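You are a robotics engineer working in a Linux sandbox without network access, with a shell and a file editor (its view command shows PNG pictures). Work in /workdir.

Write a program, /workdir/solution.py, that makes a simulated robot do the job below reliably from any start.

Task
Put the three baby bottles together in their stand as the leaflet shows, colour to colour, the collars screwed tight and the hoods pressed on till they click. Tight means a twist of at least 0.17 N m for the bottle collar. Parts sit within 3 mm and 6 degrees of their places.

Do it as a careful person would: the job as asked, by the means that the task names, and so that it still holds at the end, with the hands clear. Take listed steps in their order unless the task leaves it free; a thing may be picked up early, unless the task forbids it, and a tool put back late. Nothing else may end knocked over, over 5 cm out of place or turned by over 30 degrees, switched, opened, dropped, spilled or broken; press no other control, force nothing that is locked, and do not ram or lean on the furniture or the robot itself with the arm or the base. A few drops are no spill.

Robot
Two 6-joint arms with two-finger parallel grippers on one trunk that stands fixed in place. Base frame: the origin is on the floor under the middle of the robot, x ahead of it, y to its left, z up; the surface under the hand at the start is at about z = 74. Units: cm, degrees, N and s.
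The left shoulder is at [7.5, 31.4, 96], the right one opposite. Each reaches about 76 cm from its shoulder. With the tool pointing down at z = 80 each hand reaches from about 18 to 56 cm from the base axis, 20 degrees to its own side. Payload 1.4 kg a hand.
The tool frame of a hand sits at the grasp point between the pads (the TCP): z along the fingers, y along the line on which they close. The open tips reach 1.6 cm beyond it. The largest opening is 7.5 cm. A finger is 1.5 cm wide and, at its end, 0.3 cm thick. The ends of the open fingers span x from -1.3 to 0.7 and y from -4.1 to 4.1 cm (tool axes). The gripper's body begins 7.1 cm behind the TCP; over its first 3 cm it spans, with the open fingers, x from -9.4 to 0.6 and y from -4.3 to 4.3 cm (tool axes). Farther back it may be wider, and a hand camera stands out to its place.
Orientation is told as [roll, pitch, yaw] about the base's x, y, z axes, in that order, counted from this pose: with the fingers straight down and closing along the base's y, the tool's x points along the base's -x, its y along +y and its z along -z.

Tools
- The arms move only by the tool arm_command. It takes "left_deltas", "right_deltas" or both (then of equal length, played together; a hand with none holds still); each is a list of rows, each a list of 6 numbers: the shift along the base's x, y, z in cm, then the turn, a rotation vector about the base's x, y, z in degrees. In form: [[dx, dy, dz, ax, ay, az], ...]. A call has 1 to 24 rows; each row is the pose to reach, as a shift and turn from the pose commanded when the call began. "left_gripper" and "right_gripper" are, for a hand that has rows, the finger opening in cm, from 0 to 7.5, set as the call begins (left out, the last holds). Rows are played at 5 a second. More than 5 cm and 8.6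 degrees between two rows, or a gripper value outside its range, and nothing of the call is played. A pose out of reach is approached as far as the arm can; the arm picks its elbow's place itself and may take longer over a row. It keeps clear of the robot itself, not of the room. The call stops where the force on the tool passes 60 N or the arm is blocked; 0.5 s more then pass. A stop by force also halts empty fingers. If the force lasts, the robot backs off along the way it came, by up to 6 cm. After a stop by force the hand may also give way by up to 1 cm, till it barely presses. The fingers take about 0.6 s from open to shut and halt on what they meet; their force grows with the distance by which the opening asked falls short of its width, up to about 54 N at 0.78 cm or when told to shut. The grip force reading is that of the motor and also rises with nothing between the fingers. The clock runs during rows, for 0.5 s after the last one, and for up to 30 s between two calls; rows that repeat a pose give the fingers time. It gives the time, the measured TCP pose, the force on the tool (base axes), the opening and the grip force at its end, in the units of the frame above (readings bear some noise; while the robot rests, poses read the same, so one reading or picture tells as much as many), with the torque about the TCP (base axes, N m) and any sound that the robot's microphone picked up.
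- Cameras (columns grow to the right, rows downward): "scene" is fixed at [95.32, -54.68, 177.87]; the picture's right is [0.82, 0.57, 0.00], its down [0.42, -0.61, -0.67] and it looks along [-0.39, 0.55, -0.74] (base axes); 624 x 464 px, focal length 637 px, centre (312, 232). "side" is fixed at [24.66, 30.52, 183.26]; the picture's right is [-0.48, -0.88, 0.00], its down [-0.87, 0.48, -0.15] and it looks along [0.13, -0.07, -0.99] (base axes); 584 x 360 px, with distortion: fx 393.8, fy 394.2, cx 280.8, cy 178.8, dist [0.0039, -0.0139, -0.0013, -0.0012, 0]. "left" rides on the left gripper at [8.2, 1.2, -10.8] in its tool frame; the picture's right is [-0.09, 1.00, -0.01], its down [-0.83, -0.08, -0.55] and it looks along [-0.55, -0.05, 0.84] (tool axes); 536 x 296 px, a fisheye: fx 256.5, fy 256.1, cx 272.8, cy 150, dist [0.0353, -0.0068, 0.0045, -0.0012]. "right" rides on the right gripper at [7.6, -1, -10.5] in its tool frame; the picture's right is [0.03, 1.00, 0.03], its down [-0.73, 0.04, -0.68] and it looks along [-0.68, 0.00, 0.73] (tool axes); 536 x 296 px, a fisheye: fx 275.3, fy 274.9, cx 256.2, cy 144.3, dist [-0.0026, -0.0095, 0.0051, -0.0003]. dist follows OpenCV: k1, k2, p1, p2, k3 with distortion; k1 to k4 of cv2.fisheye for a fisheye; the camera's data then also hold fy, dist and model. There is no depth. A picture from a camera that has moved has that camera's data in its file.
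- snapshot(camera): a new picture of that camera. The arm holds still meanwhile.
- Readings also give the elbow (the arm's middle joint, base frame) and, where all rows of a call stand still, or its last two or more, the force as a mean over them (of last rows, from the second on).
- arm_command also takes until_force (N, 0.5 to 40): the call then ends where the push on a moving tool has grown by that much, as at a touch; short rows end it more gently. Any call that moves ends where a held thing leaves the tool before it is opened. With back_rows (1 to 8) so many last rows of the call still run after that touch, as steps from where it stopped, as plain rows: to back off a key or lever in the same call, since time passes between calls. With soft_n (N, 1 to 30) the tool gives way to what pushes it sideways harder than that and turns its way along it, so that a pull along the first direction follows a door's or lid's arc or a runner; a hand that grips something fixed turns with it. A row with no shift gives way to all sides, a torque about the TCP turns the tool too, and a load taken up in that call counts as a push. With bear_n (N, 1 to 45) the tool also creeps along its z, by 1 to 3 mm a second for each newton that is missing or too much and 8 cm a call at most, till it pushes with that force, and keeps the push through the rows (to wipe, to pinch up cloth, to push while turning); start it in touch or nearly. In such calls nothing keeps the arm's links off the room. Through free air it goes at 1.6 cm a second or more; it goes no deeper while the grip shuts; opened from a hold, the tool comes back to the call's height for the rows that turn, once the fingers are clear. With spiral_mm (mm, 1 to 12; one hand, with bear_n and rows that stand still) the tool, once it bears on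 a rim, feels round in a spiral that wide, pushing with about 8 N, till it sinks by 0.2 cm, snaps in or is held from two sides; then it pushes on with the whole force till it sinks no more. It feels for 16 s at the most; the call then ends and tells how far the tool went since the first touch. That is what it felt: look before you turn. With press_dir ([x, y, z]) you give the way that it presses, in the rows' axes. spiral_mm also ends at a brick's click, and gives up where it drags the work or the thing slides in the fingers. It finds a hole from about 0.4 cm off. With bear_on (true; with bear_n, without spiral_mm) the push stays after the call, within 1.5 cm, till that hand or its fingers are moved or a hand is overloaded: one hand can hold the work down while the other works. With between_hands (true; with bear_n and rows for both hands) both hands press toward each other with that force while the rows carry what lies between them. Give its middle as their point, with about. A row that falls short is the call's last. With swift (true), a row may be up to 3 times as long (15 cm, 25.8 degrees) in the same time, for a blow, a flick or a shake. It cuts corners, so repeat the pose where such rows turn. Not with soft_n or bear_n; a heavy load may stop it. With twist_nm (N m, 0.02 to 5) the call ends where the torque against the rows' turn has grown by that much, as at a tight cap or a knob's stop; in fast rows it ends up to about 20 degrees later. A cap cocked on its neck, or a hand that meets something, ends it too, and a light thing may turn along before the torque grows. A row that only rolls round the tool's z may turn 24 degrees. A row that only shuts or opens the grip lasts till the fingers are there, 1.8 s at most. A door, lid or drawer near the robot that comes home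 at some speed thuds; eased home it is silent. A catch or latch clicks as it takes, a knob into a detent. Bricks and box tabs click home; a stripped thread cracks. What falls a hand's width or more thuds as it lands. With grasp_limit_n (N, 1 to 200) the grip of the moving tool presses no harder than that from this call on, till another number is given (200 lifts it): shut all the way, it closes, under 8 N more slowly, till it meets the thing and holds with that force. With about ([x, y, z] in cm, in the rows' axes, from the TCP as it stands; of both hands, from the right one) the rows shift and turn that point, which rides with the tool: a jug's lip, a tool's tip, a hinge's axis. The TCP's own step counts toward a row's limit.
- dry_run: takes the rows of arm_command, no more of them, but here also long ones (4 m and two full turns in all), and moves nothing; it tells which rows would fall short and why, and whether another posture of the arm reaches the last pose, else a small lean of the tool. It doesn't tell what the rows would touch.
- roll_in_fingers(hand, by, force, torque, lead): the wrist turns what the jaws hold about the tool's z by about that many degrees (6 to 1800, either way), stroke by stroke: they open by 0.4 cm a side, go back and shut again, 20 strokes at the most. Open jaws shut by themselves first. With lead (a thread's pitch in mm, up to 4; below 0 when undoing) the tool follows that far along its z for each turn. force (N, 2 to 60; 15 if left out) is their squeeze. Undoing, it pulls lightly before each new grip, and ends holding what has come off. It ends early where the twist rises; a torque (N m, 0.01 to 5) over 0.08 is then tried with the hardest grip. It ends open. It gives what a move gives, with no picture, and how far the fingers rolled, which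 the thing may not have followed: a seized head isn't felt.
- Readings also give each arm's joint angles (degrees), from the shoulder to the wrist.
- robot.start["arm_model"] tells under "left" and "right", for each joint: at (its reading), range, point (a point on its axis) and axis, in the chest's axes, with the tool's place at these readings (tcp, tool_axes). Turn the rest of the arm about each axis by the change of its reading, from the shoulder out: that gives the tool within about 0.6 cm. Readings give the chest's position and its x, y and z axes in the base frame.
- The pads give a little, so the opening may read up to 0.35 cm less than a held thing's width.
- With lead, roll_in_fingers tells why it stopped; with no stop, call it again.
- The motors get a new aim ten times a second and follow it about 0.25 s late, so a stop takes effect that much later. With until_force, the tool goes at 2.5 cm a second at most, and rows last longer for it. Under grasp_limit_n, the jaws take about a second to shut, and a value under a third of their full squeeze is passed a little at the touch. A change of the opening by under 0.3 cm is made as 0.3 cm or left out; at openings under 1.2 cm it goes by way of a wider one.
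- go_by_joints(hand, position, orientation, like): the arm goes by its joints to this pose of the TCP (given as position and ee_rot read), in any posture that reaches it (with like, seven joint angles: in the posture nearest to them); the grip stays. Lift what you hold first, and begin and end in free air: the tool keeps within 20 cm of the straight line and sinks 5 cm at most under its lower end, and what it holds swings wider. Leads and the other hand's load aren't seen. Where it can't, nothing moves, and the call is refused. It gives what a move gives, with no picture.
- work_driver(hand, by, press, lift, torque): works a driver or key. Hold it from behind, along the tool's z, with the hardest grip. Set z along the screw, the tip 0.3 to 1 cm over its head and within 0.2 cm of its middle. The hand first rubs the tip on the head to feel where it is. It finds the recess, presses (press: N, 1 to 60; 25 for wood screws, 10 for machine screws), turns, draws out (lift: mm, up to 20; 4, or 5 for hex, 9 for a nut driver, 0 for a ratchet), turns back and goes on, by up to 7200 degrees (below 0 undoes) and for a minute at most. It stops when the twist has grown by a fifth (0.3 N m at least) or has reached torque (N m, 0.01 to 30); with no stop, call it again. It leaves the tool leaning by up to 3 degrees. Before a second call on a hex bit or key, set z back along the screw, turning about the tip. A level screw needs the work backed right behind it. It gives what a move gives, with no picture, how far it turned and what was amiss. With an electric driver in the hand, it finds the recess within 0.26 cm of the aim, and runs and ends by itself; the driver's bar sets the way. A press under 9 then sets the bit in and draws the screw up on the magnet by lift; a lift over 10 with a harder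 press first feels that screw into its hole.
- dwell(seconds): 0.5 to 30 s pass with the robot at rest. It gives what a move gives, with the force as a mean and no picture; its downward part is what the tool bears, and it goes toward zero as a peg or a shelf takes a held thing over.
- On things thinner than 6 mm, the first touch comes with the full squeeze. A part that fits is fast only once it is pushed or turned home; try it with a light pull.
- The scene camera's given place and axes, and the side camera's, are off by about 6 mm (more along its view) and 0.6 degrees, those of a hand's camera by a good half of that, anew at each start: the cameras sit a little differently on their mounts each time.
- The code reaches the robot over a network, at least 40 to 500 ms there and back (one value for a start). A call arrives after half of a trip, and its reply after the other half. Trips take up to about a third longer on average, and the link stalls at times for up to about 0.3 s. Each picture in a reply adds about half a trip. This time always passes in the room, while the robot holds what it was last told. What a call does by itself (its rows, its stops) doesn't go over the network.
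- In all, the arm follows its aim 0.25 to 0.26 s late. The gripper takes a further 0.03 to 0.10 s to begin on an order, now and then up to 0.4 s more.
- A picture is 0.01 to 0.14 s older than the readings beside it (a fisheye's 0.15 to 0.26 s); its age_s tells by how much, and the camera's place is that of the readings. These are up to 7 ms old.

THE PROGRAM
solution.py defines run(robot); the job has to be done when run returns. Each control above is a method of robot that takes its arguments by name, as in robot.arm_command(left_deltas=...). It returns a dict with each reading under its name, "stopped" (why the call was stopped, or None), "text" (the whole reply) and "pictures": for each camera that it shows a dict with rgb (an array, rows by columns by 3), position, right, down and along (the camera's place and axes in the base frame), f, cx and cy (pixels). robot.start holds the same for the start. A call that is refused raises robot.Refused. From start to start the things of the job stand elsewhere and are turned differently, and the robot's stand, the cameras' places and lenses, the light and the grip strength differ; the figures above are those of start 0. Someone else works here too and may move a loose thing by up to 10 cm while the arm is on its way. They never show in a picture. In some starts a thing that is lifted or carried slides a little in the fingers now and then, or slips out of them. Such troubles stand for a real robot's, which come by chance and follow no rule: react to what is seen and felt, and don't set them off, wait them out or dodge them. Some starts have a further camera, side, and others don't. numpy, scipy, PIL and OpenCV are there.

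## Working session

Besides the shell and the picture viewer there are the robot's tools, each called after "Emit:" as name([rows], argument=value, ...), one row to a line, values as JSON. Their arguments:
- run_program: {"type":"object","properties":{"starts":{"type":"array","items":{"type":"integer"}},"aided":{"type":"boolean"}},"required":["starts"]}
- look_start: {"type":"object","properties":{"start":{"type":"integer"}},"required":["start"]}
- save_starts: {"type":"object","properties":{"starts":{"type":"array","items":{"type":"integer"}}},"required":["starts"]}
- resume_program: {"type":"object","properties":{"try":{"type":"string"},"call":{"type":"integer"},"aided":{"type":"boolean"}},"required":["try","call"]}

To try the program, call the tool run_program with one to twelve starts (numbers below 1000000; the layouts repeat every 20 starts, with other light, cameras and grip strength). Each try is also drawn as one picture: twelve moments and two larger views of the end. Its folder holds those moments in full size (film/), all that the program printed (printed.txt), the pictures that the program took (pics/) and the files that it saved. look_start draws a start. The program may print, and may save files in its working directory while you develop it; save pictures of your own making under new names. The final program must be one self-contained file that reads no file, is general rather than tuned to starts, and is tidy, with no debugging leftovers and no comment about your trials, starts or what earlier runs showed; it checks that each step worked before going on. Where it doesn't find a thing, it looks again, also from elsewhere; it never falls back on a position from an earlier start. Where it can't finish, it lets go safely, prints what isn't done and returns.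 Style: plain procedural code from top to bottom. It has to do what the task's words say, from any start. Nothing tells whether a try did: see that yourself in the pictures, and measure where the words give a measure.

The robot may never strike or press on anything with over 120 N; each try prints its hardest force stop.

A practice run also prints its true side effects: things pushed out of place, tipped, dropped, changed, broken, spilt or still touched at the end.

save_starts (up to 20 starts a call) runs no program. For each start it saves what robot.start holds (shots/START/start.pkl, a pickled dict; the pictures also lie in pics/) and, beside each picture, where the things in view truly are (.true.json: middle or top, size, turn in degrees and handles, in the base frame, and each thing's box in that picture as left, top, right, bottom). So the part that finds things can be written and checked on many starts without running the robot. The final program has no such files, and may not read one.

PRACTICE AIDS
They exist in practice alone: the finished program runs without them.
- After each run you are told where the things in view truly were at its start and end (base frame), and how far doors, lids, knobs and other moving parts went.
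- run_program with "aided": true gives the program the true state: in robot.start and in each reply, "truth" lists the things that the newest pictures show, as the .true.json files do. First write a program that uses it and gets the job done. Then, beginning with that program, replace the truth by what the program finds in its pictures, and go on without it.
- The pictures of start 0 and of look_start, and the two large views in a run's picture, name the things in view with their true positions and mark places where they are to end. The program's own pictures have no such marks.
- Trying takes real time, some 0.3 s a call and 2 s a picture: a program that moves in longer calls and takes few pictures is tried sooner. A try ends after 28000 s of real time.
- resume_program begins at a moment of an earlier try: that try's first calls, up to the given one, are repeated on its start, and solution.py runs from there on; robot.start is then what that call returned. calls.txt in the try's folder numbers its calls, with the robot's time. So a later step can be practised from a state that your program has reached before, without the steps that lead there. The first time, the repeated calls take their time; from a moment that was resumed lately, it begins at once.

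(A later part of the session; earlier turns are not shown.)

View /workdir/tmp/m.jpg

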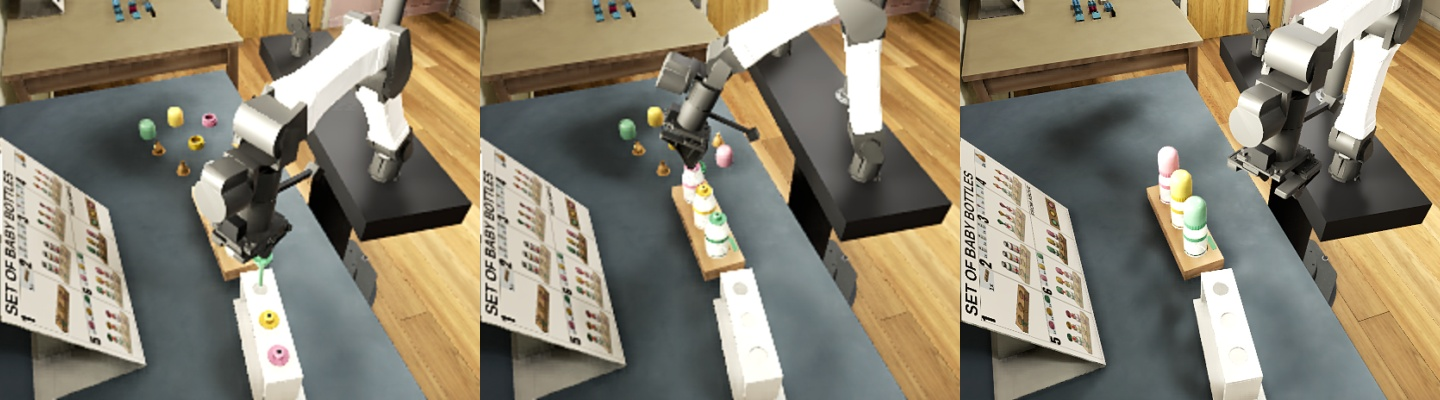

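Emit:
run_program(starts=[124,125,126,127,128,129,130,131,144,147,149,151])

```text
start 124: the program ran to its end; ended at 1273 s after 1043 calls; force stops 0; side effects: none; picture: runs/044_start124/film.png
truly, at the start (base frame, cm): bottle stand middle [45.9, 29.1, 76.1], turned -100.0 degrees; vented baby bottle middle [33.9, 59.2, 80.5], turned -103.0 degrees; vent tube middle [54.1, 50.0, 80.9], turned 22.0 degrees; latex teat middle [34.2, 16.6, 76.3], turned -125.0 degrees; vented baby bottle middle [29.8, 38.1, 80.5], turned -72.0 degrees; vent tube middle [49.8, 55.0, 80.9], turned 10.0 degrees; latex teat middle [32.9, 1.9, 76.3], turned -44.0 degrees; vented baby bottle middle [28.8, 54.0, 80.5], turned -58.0 degrees; vent tube middle [45.6, 59.9, 80.9], turned 132.0 degrees; latex teat middle [29.0, -5.3, 76.3], turned -58.0 degrees; bottle collar middle [43.4, -17.4, 75.5], turned -103.0 degrees; bottle hood middle [54.2, -16.8, 76.8], turned -85.0 degrees; bottle collar middle [43.6, -6.3, 75.5], turned -117.0 degrees; bottle hood middle [44.5, 3.0, 76.8], turned -68.0 degrees; bottle collar middle [38.3, -0.7, 75.5], turned -107.0 degrees; bottle hood middle [51.2, -3.0, 76.8], turned -90.0 degrees
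truly, at the end (base frame, cm): bottle stand middle [45.9, 29.1, 76.1], turned -100.0 degrees; vented baby bottle middle [47.3, 37.6, 81.3], turned -137.0 degrees; vent tube middle [47.3, 37.6, 83.9], turned 10.0 degrees; latex teat middle [47.3, 37.6, 89.5], turned -83.0 degrees; vented baby bottle middle [45.9, 29.2, 81.3], turned -142.0 degrees; vent tube middle [45.9, 29.2, 83.9], turned -54.0 degrees; latex teat middle [45.9, 29.3, 89.5], turned -26.0 degrees; vented baby bottle middle [44.5, 20.9, 81.3], turned -63.0 degrees; vent tube middle [44.6, 20.8, 83.9], turned 145.0 degrees; latex teat middle [44.5, 20.8, 89.5], turned 57.0 degrees; bottle collar middle [47.3, 37.6, 87.1], turned 171.0 degrees; bottle hood middle [47.3, 37.6, 89.8], turned -1.0 degrees; bottle collar middle [45.9, 29.2, 87.1], turned 85.0 degrees; bottle hood middle [45.9, 29.2, 89.8], turned -35.0 degrees; bottle collar middle [44.5, 20.9, 87.1], turned 82.0 degrees; bottle hood middle [44.5, 20.9, 89.8], turned -70.0 degrees

start 125: the program ran to its end; ended at 1421 s after 889 calls; force stops 0; side effects: none; picture: runs/044_start125/film.png
truly, at the start (base frame, cm): bottle stand middle [42.7, 12.9, 76.6], turned -99.0 degrees; vented baby bottle middle [36.3, 44.2, 81.0], turned -125.0 degrees; vent tube middle [49.9, 53.7, 81.3], turned -114.0 degrees; latex teat middle [29.6, 0.0, 76.8], turned -93.0 degrees; vented baby bottle middle [38.8, 55.6, 81.0], turned -76.0 degrees; vent tube middle [48.7, 47.3, 81.3], turned -27.0 degrees; latex teat middle [28.6, -6.9, 76.8], turned -118.0 degrees; vented baby bottle middle [36.3, 36.7, 81.0], turned -66.0 degrees; vent tube middle [47.5, 40.9, 81.3], turned -131.0 degrees; latex teat middle [28.9,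 -13.2, 76.8], turned -85.0 degrees; bottle collar middle [37.2, -24.4, 75.9], turned -88.0 degrees; bottle hood middle [62.4, -16.6, 77.3], turned -111.0 degrees; bottle collar middle [32.0, 7.0, 75.9], turned -111.0 degrees; bottle hood middle [39.7, -9.0, 77.3], turned -108.0 degrees; bottle collar middle [36.6, -14.3, 75.9], turned -76.0 degrees; bottle hood middle [52.6, -10.9, 77.3], turned -103.0 degrees
truly, at the end (base frame, cm): bottle stand middle [42.7, 13.0, 76.6], turned -99.0 degrees; vented baby bottle middle [43.9, 21.4, 81.8], turned -178.0 degrees; vent tube middle [43.8, 21.3, 84.3], turned -141.0 degrees; latex teat middle [43.8, 21.3, 90.0], turned -48.0 degrees; vented baby bottle middle [42.6, 13.0, 81.8], turned -171.0 degrees; vent tube middle [42.7, 13.0, 84.3], turned -80.0 degrees; latex teat middle [42.6, 13.0, 90.0], turned -91.0 degrees; vented baby bottle middle [41.2, 4.6, 81.8], turned -118.0 degrees; vent tube middle [41.3, 4.6, 84.3], turned -173.0 degrees; latex teat middle [41.3, 4.6, 90.0], turned -54.0 degrees; bottle collar middle [43.9, 21.4, 87.6], turned -178.0 degrees; bottle hood middle [43.9, 21.4, 90.3], turned -32.0 degrees; bottle collar middle [42.6, 13.0, 87.6], turned 138.0 degrees; bottle hood middle [42.6, 13.0, 90.3], turned -69.0 degrees; bottle collar middle [41.2, 4.6, 87.6], turned 179.0 degrees; bottle hood middle [41.2, 4.6, 90.3], turned -100.0 degrees

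start 126: the program ran to its end; ended at 1415 s after 898 calls; force stops 0; side effects: none; picture: runs/044_start126/film.png
truly, at the start (base frame, cm): bottle stand middle [47.7, 21.3, 75.2], turned -129.0 degrees; vented baby bottle middle [31.7, 62.1, 79.6], turned -59.0 degrees; vent tube middle [53.9, 52.7, 79.9], turned -24.0 degrees; latex teat middle [56.6, -2.6, 75.4], turned -65.0 degrees; vented baby bottle middle [35.3, 30.9, 79.6], turned -72.0 degrees; vent tube middle [46.6, 41.9, 79.9], turned -157.0 degrees; latex teat middle [31.4, 0.1, 75.4], turned -81.0 degrees; vented baby bottle middle [30.0, 48.9, 79.6], turned -81.0 degrees; vent tube middle [50.3, 47.3, 79.9], turned -79.0 degrees; latex teat middle [49.3, -3.4, 75.4], turned -116.0 degrees; bottle collar middle [42.6, -8.8, 74.5], turned -79.0 degrees; bottle hood middle [51.1, -18.5, 75.9], turned -123.0 degrees; bottle collar middle [38.7, -0.4, 74.5], turned -88.0 degrees; bottle hood middle [34.5, -6.8, 75.9], turned -108.0 degrees; bottle collar middle [42.1, -21.0, 74.5], turned -44.0 degrees; bottle hood middle [33.9, -17.8, 75.9], turned -82.0 degrees
truly, at the end (base frame, cm): bottle stand middle [47.7, 21.3, 75.2], turned -129.0 degrees; vented baby bottle middle [53.0, 27.9, 80.4], turned -60.0 degrees; vent tube middle [52.9, 27.9, 82.9], turned 0.0 degrees; latex teat middle [42.2, 14.8, 88.6], turned 39.0 degrees; vented baby bottle middle [47.6, 21.3, 80.4], turned -58.0 degrees; vent tube middle [47.7, 21.3, 82.9], turned -153.0 degrees; latex teat middle [53.0, 27.9, 88.6], turned 18.0 degrees; vented baby bottle middle [42.2, 14.7, 80.4], turned -117.0 degrees; vent tube middle [42.2, 14.8, 82.9], turned -85.0 degrees; latex teat middle [47.8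, 21.2, 88.6], turned -87.0 degrees; bottle collar middle [53.0, 27.9, 86.1], turned -162.0 degrees; bottle hood middle [53.0, 27.9, 88.8], turned -55.0 degrees; bottle collar middle [47.6, 21.3, 86.1], turned 94.0 degrees; bottle hood middle [47.6, 21.3, 88.8], turned -54.0 degrees; bottle collar middle [42.2, 14.7, 86.1], turned -143.0 degrees; bottle hood middle [42.2, 14.7, 88.8], turned -50.0 degrees
Trying again: the tan teat is not where it was.

start 127: the program ran to its end; ended at 1120 s after 838 calls; force stops 0; side effects: none; picture: runs/044_start127/film.png
truly, at the start (base frame, cm): bottle stand middle [48.4, 19.2, 75.0], turned -103.0 degrees; vented baby bottle middle [31.3, 35.3, 79.4], turned -99.0 degrees; vent tube middle [54.2, 59.1, 79.8], turned 159.0 degrees; latex teat middle [26.3, 6.2, 75.2], turned -95.0 degrees; vented baby bottle middle [32.1, 46.7, 79.4], turned -99.0 degrees; vent tube middle [49.3, 47.1, 79.8], turned 91.0 degrees; latex teat middle [26.7, -9.3, 75.2], turned -50.0 degrees; vented baby bottle middle [30.0, 61.6, 79.4], turned -43.0 degrees; vent tube middle [51.7, 53.1, 79.8], turned -176.0 degrees; latex teat middle [26.4, -14.8, 75.2], turned -99.0 degrees; bottle collar middle [39.5, -21.2, 74.4], turned -95.0 degrees; bottle hood middle [40.0, -2.7, 75.8], turned -91.0 degrees; bottle collar middle [37.3, 6.2, 74.4], turned -120.0 degrees; bottle hood middle [55.7, -7.4, 75.8], turned -89.0 degrees; bottle collar middle [39.1, -10.7, 74.4], turned -92.0 degrees; bottle hood middle [57.6, 6.1, 75.8], turned -58.0 degrees
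truly, at the end (base frame, cm): bottle stand middle [48.3, 19.2, 75.0], turned -103.0 degrees; vented baby bottle middle [50.1, 27.6, 80.2], turned -94.0 degrees; vent tube middle [50.0, 27.6, 82.8], turned 141.0 degrees; latex teat middle [50.0, 27.6, 88.4], turned -11.0 degrees; vented baby bottle middle [48.2, 19.4, 80.2], turned -115.0 degrees; vent tube middle [48.2, 19.3, 82.8], turned 90.0 degrees; latex teat middle [48.2, 19.3, 88.4], turned 33.0 degrees; vented baby bottle middle [46.4, 11.0, 80.2], turned -128.0 degrees; vent tube middle [46.4, 11.0, 82.8], turned 112.0 degrees; latex teat middle [46.4, 11.0, 88.4], turned -68.0 degrees; bottle collar middle [50.1, 27.6, 86.0], turned -170.0 degrees; bottle hood middle [50.1, 27.6, 88.7], turned -49.0 degrees; bottle collar middle [48.2, 19.4, 86.0], turned 58.0 degrees; bottle hood middle [48.2, 19.4, 88.7], turned -67.0 degrees; bottle collar middle [46.4, 11.0, 86.0], turned 90.0 degrees; bottle hood middle [46.4, 11.0, 88.7], turned -105.0 degrees

start 128: the program ran to its end; ended at 1124 s after 828 calls; force stops 0; side effects: none; picture: runs/044_start128/film.png
truly, at the start (base frame, cm): bottle stand middle [49.2, 22.7, 76.0], turned -93.0 degrees; vented baby bottle middle [37.0, 54.8, 80.4], turned -82.0 degrees; vent tube middle [53.0, 63.0, 80.8], turned 160.0 degrees; latex teat middle [28.9, 1.2, 76.2], turned -82.0 degrees; vented baby bottle middle [24.4, 33.5, 80.4], turned -94.0 degrees; vent tube middle [59.6, 51.8, 80.8], turned 74.0 degrees; latex teat middle [35.3, -4.4, 76.2], turned -62.0 degrees; vented baby bottle middle [30.3, 51.7, 80.4], turned -86.0 degrees; vent tube middle [56.3, 57.4, 80.8], turned 11.0 degrees; latex teat middle [34.4, -18.4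, 76.2], turned -83.0 degrees; bottle collar middle [41.7, -5.9, 75.4], turned -95.0 degrees; bottle hood middle [39.5, 0.7, 76.7], turned -100.0 degrees; bottle collar middle [31.0, 9.2, 75.4], turned -125.0 degrees; bottle hood middle [62.7, -18.0, 76.7], turned -119.0 degrees; bottle collar middle [40.2, -16.7, 75.4], turned -95.0 degrees; bottle hood middle [49.8, -9.4, 76.7], turned -77.0 degrees
truly, at the end (base frame, cm): bottle stand middle [49.0, 22.8, 76.0], turned -93.0 degrees; vented baby bottle middle [49.3, 31.2, 81.2], turned -138.0 degrees; vent tube middle [49.3, 31.1, 83.8], turned 110.0 degrees; latex teat middle [49.4, 31.1, 89.4], turned -33.0 degrees; vented baby bottle middle [48.9, 22.8, 81.2], turned -65.0 degrees; vent tube middle [48.9, 22.8, 83.8], turned 80.0 degrees; latex teat middle [49.0, 22.9, 89.4], turned 58.0 degrees; vented baby bottle middle [48.5, 14.4, 81.2], turned -129.0 degrees; vent tube middle [48.4, 14.4, 83.8], turned 15.0 degrees; latex teat middle [48.4, 14.3, 89.4], turned 20.0 degrees; bottle collar middle [49.3, 31.2, 87.0], turned 114.0 degrees; bottle hood middle [49.3, 31.2, 89.7], turned -56.0 degrees; bottle collar middle [48.9, 22.8, 87.0], turned 121.0 degrees; bottle hood middle [48.9, 22.8, 89.7], turned -56.0 degrees; bottle collar middle [48.5, 14.4, 87.0], turned 169.0 degrees; bottle hood middle [48.5, 14.4, 89.7], turned -40.0 degrees

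start 129: the program ran to its end; ended at 1086 s after 836 calls; force stops 0; side effects: none; picture: runs/044_start129/film.png
truly, at the start (base frame, cm): bottle stand middle [47.2, 15.3, 76.4], turned -116.0 degrees; vented baby bottle middle [33.5, 40.8, 80.8], turned -119.0 degrees; vent tube middle [51.6, 51.2, 81.1], turned -134.0 degrees; latex teat middle [27.6, -2.5, 76.6], turned -84.0 degrees; vented baby bottle middle [32.3, 50.3, 80.8], turned -51.0 degrees; vent tube middle [46.7, 39.2, 81.1], turned 19.0 degrees; latex teat middle [54.1, -0.1, 76.6], turned -75.0 degrees; vented baby bottle middle [33.3, 60.1, 80.8], turned -79.0 degrees; vent tube middle [49.2, 45.2, 81.1], turned -40.0 degrees; latex teat middle [56.4, -13.9, 76.6], turned -118.0 degrees; bottle collar middle [30.1, 6.9, 75.7], turned -90.0 degrees; bottle hood middle [33.8, -14.1, 77.1], turned -116.0 degrees; bottle collar middle [43.2, -8.6, 75.7], turned -71.0 degrees; bottle hood middle [33.9, -5.1, 77.1], turned -100.0 degrees; bottle collar middle [41.4, -26.6, 75.7], turned -119.0 degrees; bottle hood middle [41.1, -2.8, 77.1], turned -66.0 degrees
truly, at the end (base frame, cm): bottle stand middle [47.0, 15.4, 76.4], turned -116.0 degrees; vented baby bottle middle [50.6, 23.0, 81.6], turned -120.0 degrees; vent tube middle [50.7, 23.0, 84.1], turned -143.0 degrees; latex teat middle [50.6, 23.0, 89.8], turned -10.0 degrees; vented baby bottle middle [47.0, 15.4, 81.6], turned -116.0 degrees; vent tube middle [46.9, 15.5, 84.1], turned -2.0 degrees; latex teat middle [46.9, 15.5, 89.8], turned -92.0 degrees; vented baby bottle middle [43.3, 7.8, 81.6], turned -160.0 degrees; vent tube middle [43.4, 7.8, 84.1], turned -94.0 degrees; latex teat middle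 [43.4, 7.8, 89.8], turned -77.0 degrees; bottle collar middle [50.6, 23.0, 87.4], turned 150.0 degrees; bottle hood middle [50.6, 23.0, 90.1], turned -67.0 degrees; bottle collar middle [47.0, 15.4, 87.4], turned 144.0 degrees; bottle hood middle [47.0, 15.4, 90.1], turned -114.0 degrees; bottle collar middle [43.3, 7.8, 87.4], turned 129.0 degrees; bottle hood middle [43.3, 7.8, 90.1], turned -53.0 degrees

start 130: the program ran to its end; ended at 1288 s after 1007 calls; force stops 0; side effects: none; picture: runs/044_start130/film.png
truly, at the start (base frame, cm): bottle stand middle [39.7, 22.9, 76.0], turned -105.0 degrees; vented baby bottle middle [22.0, 61.9, 80.4], turned -106.0 degrees; vent tube middle [52.2, 62.5, 80.7], turned -152.0 degrees; latex teat middle [27.3, 1.0, 76.2], turned -65.0 degrees; vented baby bottle middle [24.4, 52.3, 80.4], turned -84.0 degrees; vent tube middle [48.7, 57.1, 80.7], turned -162.0 degrees; latex teat middle [28.3, -12.3, 76.2], turned -76.0 degrees; vented baby bottle middle [30.8, 42.2, 80.4], turned -46.0 degrees; vent tube middle [45.1, 51.6, 80.7], turned 166.0 degrees; latex teat middle [38.9, 4.5, 76.2], turned -104.0 degrees; bottle collar middle [43.0, -14.9, 75.3], turned -64.0 degrees; bottle hood middle [50.6, -3.6, 76.7], turned -97.0 degrees; bottle collar middle [41.2, -3.7, 75.3], turned -57.0 degrees; bottle hood middle [34.1, -17.8, 76.7], turned -110.0 degrees; bottle collar middle [28.0, 13.8, 75.3], turned -62.0 degrees; bottle hood middle [58.5, -9.6, 76.7], turned -60.0 degrees
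truly, at the end (base frame, cm): bottle stand middle [39.7, 23.0, 76.0], turned -105.0 degrees; vented baby bottle middle [41.8, 31.1, 81.2], turned -164.0 degrees; vent tube middle [41.8, 31.0, 83.7], turned 177.0 degrees; latex teat middle [41.8, 31.0, 89.4], turned -2.0 degrees; vented baby bottle middle [39.6, 23.0, 81.2], turned -100.0 degrees; vent tube middle [39.6, 23.0, 83.7], turned -168.0 degrees; latex teat middle [37.4, 14.8, 89.4], turned 0.0 degrees; vented baby bottle middle [37.5, 14.9, 81.2], turned -92.0 degrees; vent tube middle [37.5, 14.8, 83.7], turned 122.0 degrees; latex teat middle [39.6, 23.0, 89.4], turned -49.0 degrees; bottle collar middle [41.8, 31.1, 86.9], turned -161.0 degrees; bottle hood middle [41.8, 31.1, 89.6], turned -58.0 degrees; bottle collar middle [39.6, 23.0, 86.9], turned 170.0 degrees; bottle hood middle [39.6, 23.0, 89.6], turned -63.0 degrees; bottle collar middle [37.5, 14.9, 86.9], turned -146.0 degrees; bottle hood middle [37.5, 14.9, 89.6], turned -21.0 degrees
Trying again: the jaws did not shut on the pink vent.
Trying again: the pink vent is not where it was.
Trying again: the yellow collar is not between the jaws.

start 131: the program ran to its end; ended at 1206 s after 811 calls; force stops 0; side effects: none; picture: runs/044_start131/film.png
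truly, at the start (base frame, cm): bottle stand middle [49.7, 20.5, 75.3], turned -80.0 degrees; vented baby bottle middle [41.0, 68.7, 79.7], turned -103.0 degrees; vent tube middle [54.8, 61.8, 80.1], turned -22.0 degrees; latex teat middle [32.4, -0.2, 75.5], turned -62.0 degrees; vented baby bottle middle [31.1, 35.8, 79.7], turned -83.0 degrees; vent tube middle [53.3, 48.9, 80.1], turned -76.0 degrees; latex teat middle [36.0, -11.3, 75.5], turned -101.0 degrees; vented baby bottle middle [35.0, 50.5, 79.7], turned -79.0 degrees; vent tube middle [54.0, 55.3, 80.1], turned 146.0 degrees; latex teat middle [42.4, 2.4, 75.5], turned -113.0 degrees; bottle collar middle [45.0, -7.3, 74.7], turned -91.0 degrees; bottle hood middle [33.6, -22.2, 76.1], turned -93.0 degrees; bottle collar middle [42.7, -20.7, 74.7], turned -114.0 degrees; bottle hood middle [56.9, -5.1, 76.1], turned -67.0 degrees; bottle collar middle [32.6, 12.2, 74.7], turned -104.0 degrees; bottle hood middle [52.4, -12.1, 76.1], turned -89.0 degrees
truly, at the end (base frame, cm): bottle stand middle [49.7, 20.5, 75.3], turned -80.0 degrees; vented baby bottle middle [48.2, 29.0, 80.5], turned -124.0 degrees; vent tube middle [48.2, 28.9, 83.1], turned -26.0 degrees; latex teat middle [48.2, 28.9, 88.7], turned 13.0 degrees; vented baby bottle middle [49.6, 20.6, 80.5], turned -137.0 degrees; vent tube middle [49.7, 20.6, 83.1], turned -123.0 degrees; latex teat middle [51.0, 12.3, 88.7], turned -61.0 degrees; vented baby bottle middle [51.1, 12.2, 80.5], turned -151.0 degrees; vent tube middle [51.1, 12.3, 83.1], turned 98.0 degrees; latex teat middle [49.7, 20.7, 88.7], turned -92.0 degrees; bottle collar middle [48.2, 29.0, 86.3], turned 165.0 degrees; bottle hood middle [48.2, 29.0, 89.0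], turned -29.0 degrees; bottle collar middle [49.6, 20.6, 86.3], turned 125.0 degrees; bottle hood middle [49.6, 20.6, 89.0], turned -45.0 degrees; bottle collar middle [51.1, 12.2, 86.3], turned 89.0 degrees; bottle hood middle [51.1, 12.2, 89.0], turned -39.0 degrees

start 144: the program ran to its end; ended at 1151 s after 907 calls; force stops 0; side effects: none; picture: runs/044_start144/film.png
truly, at the start (base frame, cm): bottle stand middle [45.9, 29.1, 76.1], turned -100.0 degrees; vented baby bottle middle [33.9, 59.2, 80.5], turned -103.0 degrees; vent tube middle [54.1, 50.0, 80.9], turned 22.0 degrees; latex teat middle [34.2, 16.6, 76.3], turned -125.0 degrees; vented baby bottle middle [29.8, 38.1, 80.5], turned -72.0 degrees; vent tube middle [49.8, 55.0, 80.9], turned 10.0 degrees; latex teat middle [32.9, 1.9, 76.3], turned -44.0 degrees; vented baby bottle middle [28.8, 54.0, 80.5], turned -58.0 degrees; vent tube middle [45.6, 59.9, 80.9], turned 132.0 degrees; latex teat middle [29.0, -5.3, 76.3], turned -58.0 degrees; bottle collar middle [43.4, -17.4, 75.5], turned -103.0 degrees; bottle hood middle [54.2, -16.8, 76.8], turned -85.0 degrees; bottle collar middle [43.6, -6.3, 75.5], turned -117.0 degrees; bottle hood middle [44.5, 3.0, 76.8], turned -68.0 degrees; bottle collar middle [38.3, -0.7, 75.5], turned -107.0 degrees; bottle hood middle [51.2, -3.0, 76.8], turned -90.0 degrees
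truly, at the end (base frame, cm): bottle stand middle [45.9, 29.1, 76.1], turned -99.0 degrees; vented baby bottle middle [47.3, 37.5, 81.3], turned -148.0 degrees; vent tube middle [47.4, 37.5, 83.9], turned -5.0 degrees; latex teat middle [47.4, 37.5, 89.5], turned -100.0 degrees; vented baby bottle middle [45.8, 29.2, 81.3], turned -130.0 degrees; vent tube middle [45.9, 29.1, 83.9], turned -46.0 degrees; latex teat middle [45.9, 29.1, 89.5], turned -19.0 degrees; vented baby bottle middle [44.5, 20.6, 81.3], turned -145.0 degrees; vent tube middle [44.4, 20.7, 83.9], turned 84.0 degrees; latex teat middle [44.5, 20.7, 89.5], turned -10.0 degrees; bottle collar middle [47.3, 37.5, 87.1], turned 145.0 degrees; bottle hood middle [47.3, 37.5, 89.8], turned -1.0 degrees; bottle collar middle [45.8, 29.2, 87.1], turned 97.0 degrees; bottle hood middle [45.8, 29.2, 89.8], turned -34.0 degrees; bottle collar middle [44.5, 20.6, 87.1], turned 31.0 degrees; bottle hood middle [44.5, 20.6, 89.8], turned -70.0 degrees

start 147: the program ran to its end; ended at 1314 s after 855 calls; force stops 0; side effects: none; picture: runs/044_start147/film.png
truly, at the start (base frame, cm): bottle stand middle [48.4, 19.2, 75.0], turned -103.0 degrees; vented baby bottle middle [31.3, 35.3, 79.4], turned -99.0 degrees; vent tube middle [54.2, 59.2, 79.8], turned 159.0 degrees; latex teat middle [26.3, 6.2, 75.2], turned -95.0 degrees; vented baby bottle middle [32.1, 46.7, 79.4], turned -99.0 degrees; vent tube middle [49.2, 47.1, 79.8], turned 91.0 degrees; latex teat middle [26.7, -9.3, 75.2], turned -50.0 degrees; vented baby bottle middle [30.0, 61.6, 79.4], turned -43.0 degrees; vent tube middle [51.7, 53.2, 79.8], turned -176.0 degrees; latex teat middle [26.4, -14.8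, 75.2], turned -99.0 degrees; bottle collar middle [39.5, -21.2, 74.4], turned -95.0 degrees; bottle hood middle [40.0, -2.7, 75.8], turned -91.0 degrees; bottle collar middle [37.3, 6.3, 74.4], turned -120.0 degrees; bottle hood middle [55.7, -7.4, 75.8], turned -89.0 degrees; bottle collar middle [39.1, -10.6, 74.4], turned -92.0 degrees; bottle hood middle [57.6, 6.1, 75.8], turned -58.0 degrees
truly, at the end (base frame, cm): bottle stand middle [48.2, 19.2, 75.0], turned -102.0 degrees; vented baby bottle middle [49.8, 27.4, 80.2], turned -115.0 degrees; vent tube middle [49.9, 27.4, 82.8], turned 96.0 degrees; latex teat middle [49.9, 27.4, 88.4], turned -56.0 degrees; vented baby bottle middle [48.0, 19.2, 80.2], turned -114.0 degrees; vent tube middle [48.1, 19.1, 82.8], turned 91.0 degrees; latex teat middle [48.1, 19.1, 88.4], turned 35.0 degrees; vented baby bottle middle [46.2, 11.0, 80.2], turned -102.0 degrees; vent tube middle [46.2, 10.9, 82.8], turned 133.0 degrees; latex teat middle [46.2, 10.9, 88.4], turned -54.0 degrees; bottle collar middle [49.8, 27.4, 86.0], turned -170.0 degrees; bottle hood middle [49.8, 27.4, 88.7], turned -48.0 degrees; bottle collar middle [48.0, 19.2, 86.0], turned 58.0 degrees; bottle hood middle [48.0, 19.2, 88.7], turned -67.0 degrees; bottle collar middle [46.2, 11.0, 86.0], turned 119.0 degrees; bottle hood middle [46.2, 11.0, 88.7], turned -90.0 degrees

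start 149: the program ran to its end; ended at 1161 s after 859 calls; force stops 0; side effects: none; picture: runs/044_start149/film.png
truly, at the start (base frame, cm): bottle stand middle [47.2, 15.3, 76.4], turned -116.0 degrees; vented baby bottle middle [33.5, 40.8, 80.8], turned -119.0 degrees; vent tube middle [51.6, 51.2, 81.1], turned -134.0 degrees; latex teat middle [27.6, -2.5, 76.6], turned -84.0 degrees; vented baby bottle middle [32.3, 50.3, 80.8], turned -51.0 degrees; vent tube middle [46.7, 39.2, 81.1], turned 19.0 degrees; latex teat middle [54.1, -0.1, 76.6], turned -75.0 degrees; vented baby bottle middle [33.3, 60.1, 80.8], turned -79.0 degrees; vent tube middle [49.2, 45.2, 81.1], turned -40.0 degrees; latex teat middle [56.4, -13.9, 76.6], turned -118.0 degrees; bottle collar middle [30.1, 6.9, 75.7], turned -90.0 degrees; bottle hood middle [33.8, -14.1, 77.1], turned -116.0 degrees; bottle collar middle [43.2, -8.6, 75.7], turned -71.0 degrees; bottle hood middle [33.9, -5.1, 77.1], turned -100.0 degrees; bottle collar middle [41.4, -26.6, 75.7], turned -119.0 degrees; bottle hood middle [41.1, -2.8, 77.1], turned -66.0 degrees
truly, at the end (base frame, cm): bottle stand middle [47.1, 15.3, 76.4], turned -116.0 degrees; vented baby bottle middle [50.7, 22.9, 81.6], turned -125.0 degrees; vent tube middle [50.7, 23.0, 84.1], turned -147.0 degrees; latex teat middle [50.7, 23.0, 89.8], turned -35.0 degrees; vented baby bottle middle [47.1, 15.3, 81.6], turned -87.0 degrees; vent tube middle [47.1, 15.4, 84.1], turned 25.0 degrees; latex teat middle [47.1, 15.4, 89.8], turned -69.0 degrees; vented baby bottle middle [43.4, 7.6, 81.6], turned -156.0 degrees; vent tube middle [43.4, 7.7, 84.1], turned -96.0 degrees; latex teat middle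 [43.3, 7.7, 89.8], turned -72.0 degrees; bottle collar middle [50.7, 22.9, 87.4], turned 143.0 degrees; bottle hood middle [50.7, 22.9, 90.1], turned -67.0 degrees; bottle collar middle [47.1, 15.3, 87.4], turned 173.0 degrees; bottle hood middle [47.1, 15.3, 90.1], turned -114.0 degrees; bottle collar middle [43.4, 7.6, 87.4], turned 132.0 degrees; bottle hood middle [43.4, 7.6, 90.1], turned -52.0 degrees

start 151: the program ran to its end; ended at 1177 s after 952 calls; force stops 0; side effects: none; picture: runs/044_start151/film.png
truly, at the start (base frame, cm): bottle stand middle [49.7, 20.5, 75.3], turned -80.0 degrees; vented baby bottle middle [41.0, 68.7, 79.7], turned -103.0 degrees; vent tube middle [54.8, 61.8, 80.1], turned -22.0 degrees; latex teat middle [32.4, -0.2, 75.5], turned -62.0 degrees; vented baby bottle middle [31.1, 35.8, 79.7], turned -83.0 degrees; vent tube middle [53.3, 48.9, 80.1], turned -76.0 degrees; latex teat middle [36.0, -11.3, 75.5], turned -101.0 degrees; vented baby bottle middle [35.0, 50.5, 79.7], turned -79.0 degrees; vent tube middle [54.0, 55.3, 80.1], turned 146.0 degrees; latex teat middle [42.4, 2.4, 75.5], turned -113.0 degrees; bottle collar middle [45.0, -7.3, 74.7], turned -91.0 degrees; bottle hood middle [33.6, -22.2, 76.1], turned -93.0 degrees; bottle collar middle [42.7, -20.7, 74.7], turned -114.0 degrees; bottle hood middle [56.9, -5.1, 76.1], turned -67.0 degrees; bottle collar middle [32.6, 12.2, 74.7], turned -104.0 degrees; bottle hood middle [52.4, -12.1, 76.1], turned -89.0 degrees
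truly, at the end (base frame, cm): bottle stand middle [49.5, 20.6, 75.3], turned -80.0 degrees; vented baby bottle middle [47.9, 29.0, 80.5], turned -137.0 degrees; vent tube middle [47.9, 29.0, 83.1], turned -47.0 degrees; latex teat middle [47.9, 29.0, 88.7], turned -8.0 degrees; vented baby bottle middle [49.3, 20.7, 80.5], turned -92.0 degrees; vent tube middle [49.3, 20.7, 83.1], turned -72.0 degrees; latex teat middle [50.8, 12.3, 88.7], turned -16.0 degrees; vented baby bottle middle [50.9, 12.3, 80.5], turned -105.0 degrees; vent tube middle [50.8, 12.3, 83.1], turned 142.0 degrees; latex teat middle [49.3, 20.7, 88.7], turned -49.0 degrees; bottle collar middle [47.9, 29.0, 86.3], turned 149.0 degrees; bottle hood middle [47.9, 29.0, 89.0], turned -32.0 degrees; bottle collar middle [49.3, 20.7, 86.3], turned -176.0 degrees; bottle hood middle [49.3, 20.7, 89.0], turned -29.0 degrees; bottle collar middle [50.9, 12.3, 86.3], turned 139.0 degrees; bottle hood middle [50.9, 12.3, 89.0], turned -34.0 degrees
```

```bash
cd /workdir && cmp solution.py tmp/sol_43.py && cmp solution.py runs/044_start151/solution.py && echo "final = tested"; grep -n "^import\|^from\|open(\|print(\|pickle\|truth\|DEV\|log(" solution.py; tail -4 runs/044_start151/calls.txt | cut -c1-160; for d in runs/04[34]_*; do echo -n "${d##*start}:dwell$(grep -c dwell $d/calls.txt),notdone$(grep -c 'Not done\|not clear' $d/printed.txt),slip$(grep -c 'slipped\|left the tool' $d/printed.txt) "; done; echo; cat runs/04[34]_*/printed.txt | sort | uniq -c; python3 -c "
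import cv2,glob,numpy as np
I=[cv2.resize(cv2.imread(sorted(glob.glob(d+'/film/*.png'))[-1])[40:340,140:500],(240,200),interpolation=cv2.INTER_AREA) for d in sorted(glob.glob('runs/04[34]_*'))]
cv2.imwrite('tmp/m.jpg',np.vstack([np.hstack(I[k:k+6]) for k in range(0,24,6)]))"
```

```text
final = tested
7:import copy
8:import itertools
10:import cv2
11:import numpy as np
12:from scipy.linalg import block_diag
13:from scipy.spatial.transform import Rotation
2136:            print("The %s hand is not clear: %s." % (hand, trouble))
2148:            print("Trying again: %s." % trouble)
2153:        print("Not done: the %s of the %s bottle." % (kind, colour))
949 1170.9 s arm_command
950 1172.1 s arm_command
951 1173.7 s arm_command
952 1177.1 s arm_command
112:dwell3,notdone0,slip0 113:dwell3,notdone0,slip0 114:dwell3,notdone0,slip0 115:dwell3,notdone0,slip0 116:dwell3,notdone0,slip0 117:dwell3,notdone0,slip0 118:dwell3,notdone0,slip0 119:dwell3,notdone0,slip0 120:dwell3,notdone0,slip0 121:dwell3,notdone0,slip0 122:dwell3,notdone0,slip0 123:dwell3,notdone0,slip0 124:dwell3,notdone0,slip0 125:dwell3,notdone0,slip0 126:dwell3,notdone0,slip0 127:dwell3,notdone0,slip0 128:dwell3,notdone0,slip0 129:dwell3,notdone0,slip0 130:dwell3,notdone0,slip0 131:dwell3,notdone0,slip0 144:dwell3,notdone0,slip0 147:dwell3,notdone0,slip0 149:dwell3,notdone0,slip0 151:dwell3,notdone0,slip0 
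      2 Trying again: the jaws did not shut on the green vent.
      1 Trying again: the jaws did not shut on the pink vent.
      1 Trying again: the jaws did not shut on the yellow vent.
      1 Trying again: the pink vent is not where it was.
      3 Trying again: the tan teat is not where it was.
      1 Trying again: the yellow collar is not between the jaws.
```

View /workdir/tmp/m.jpg

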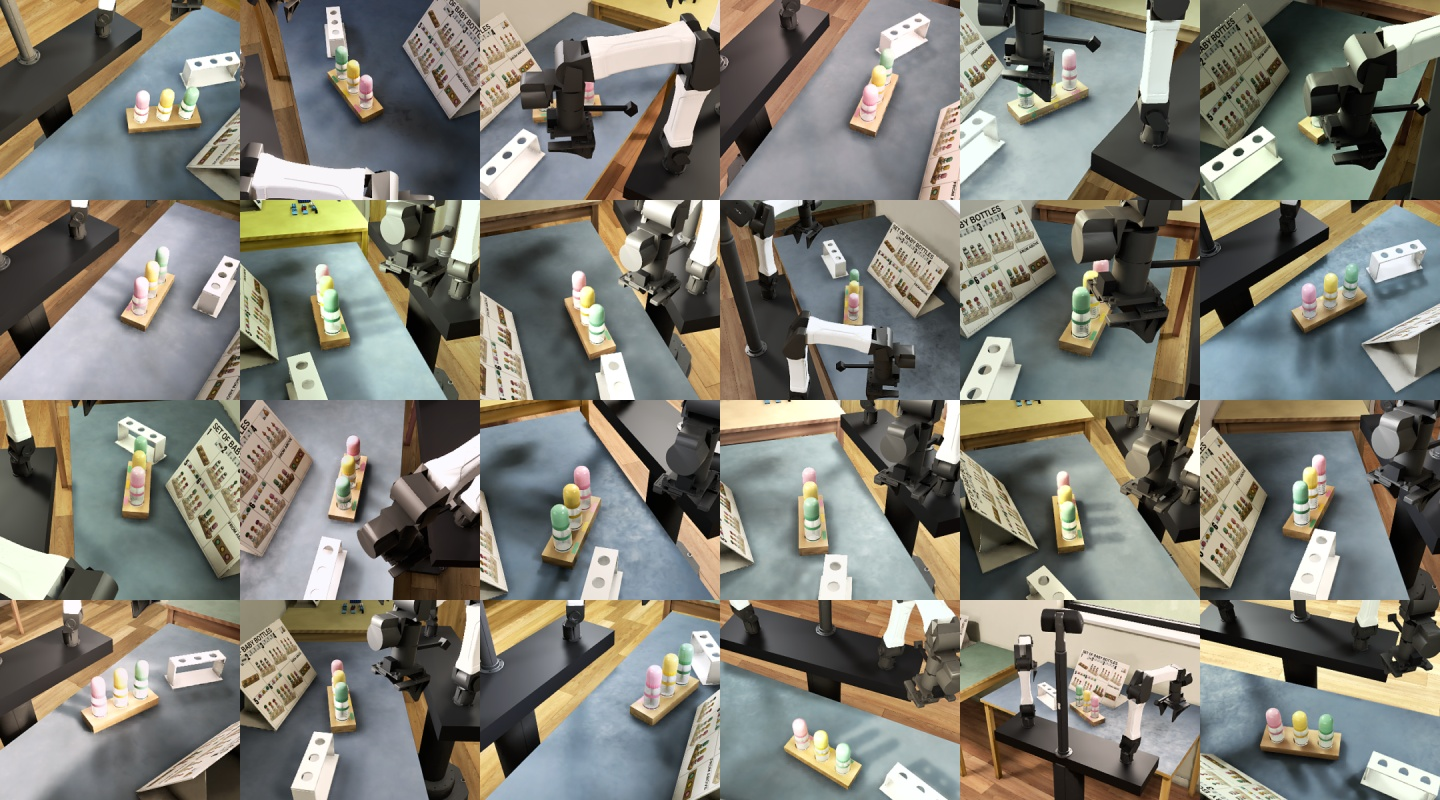

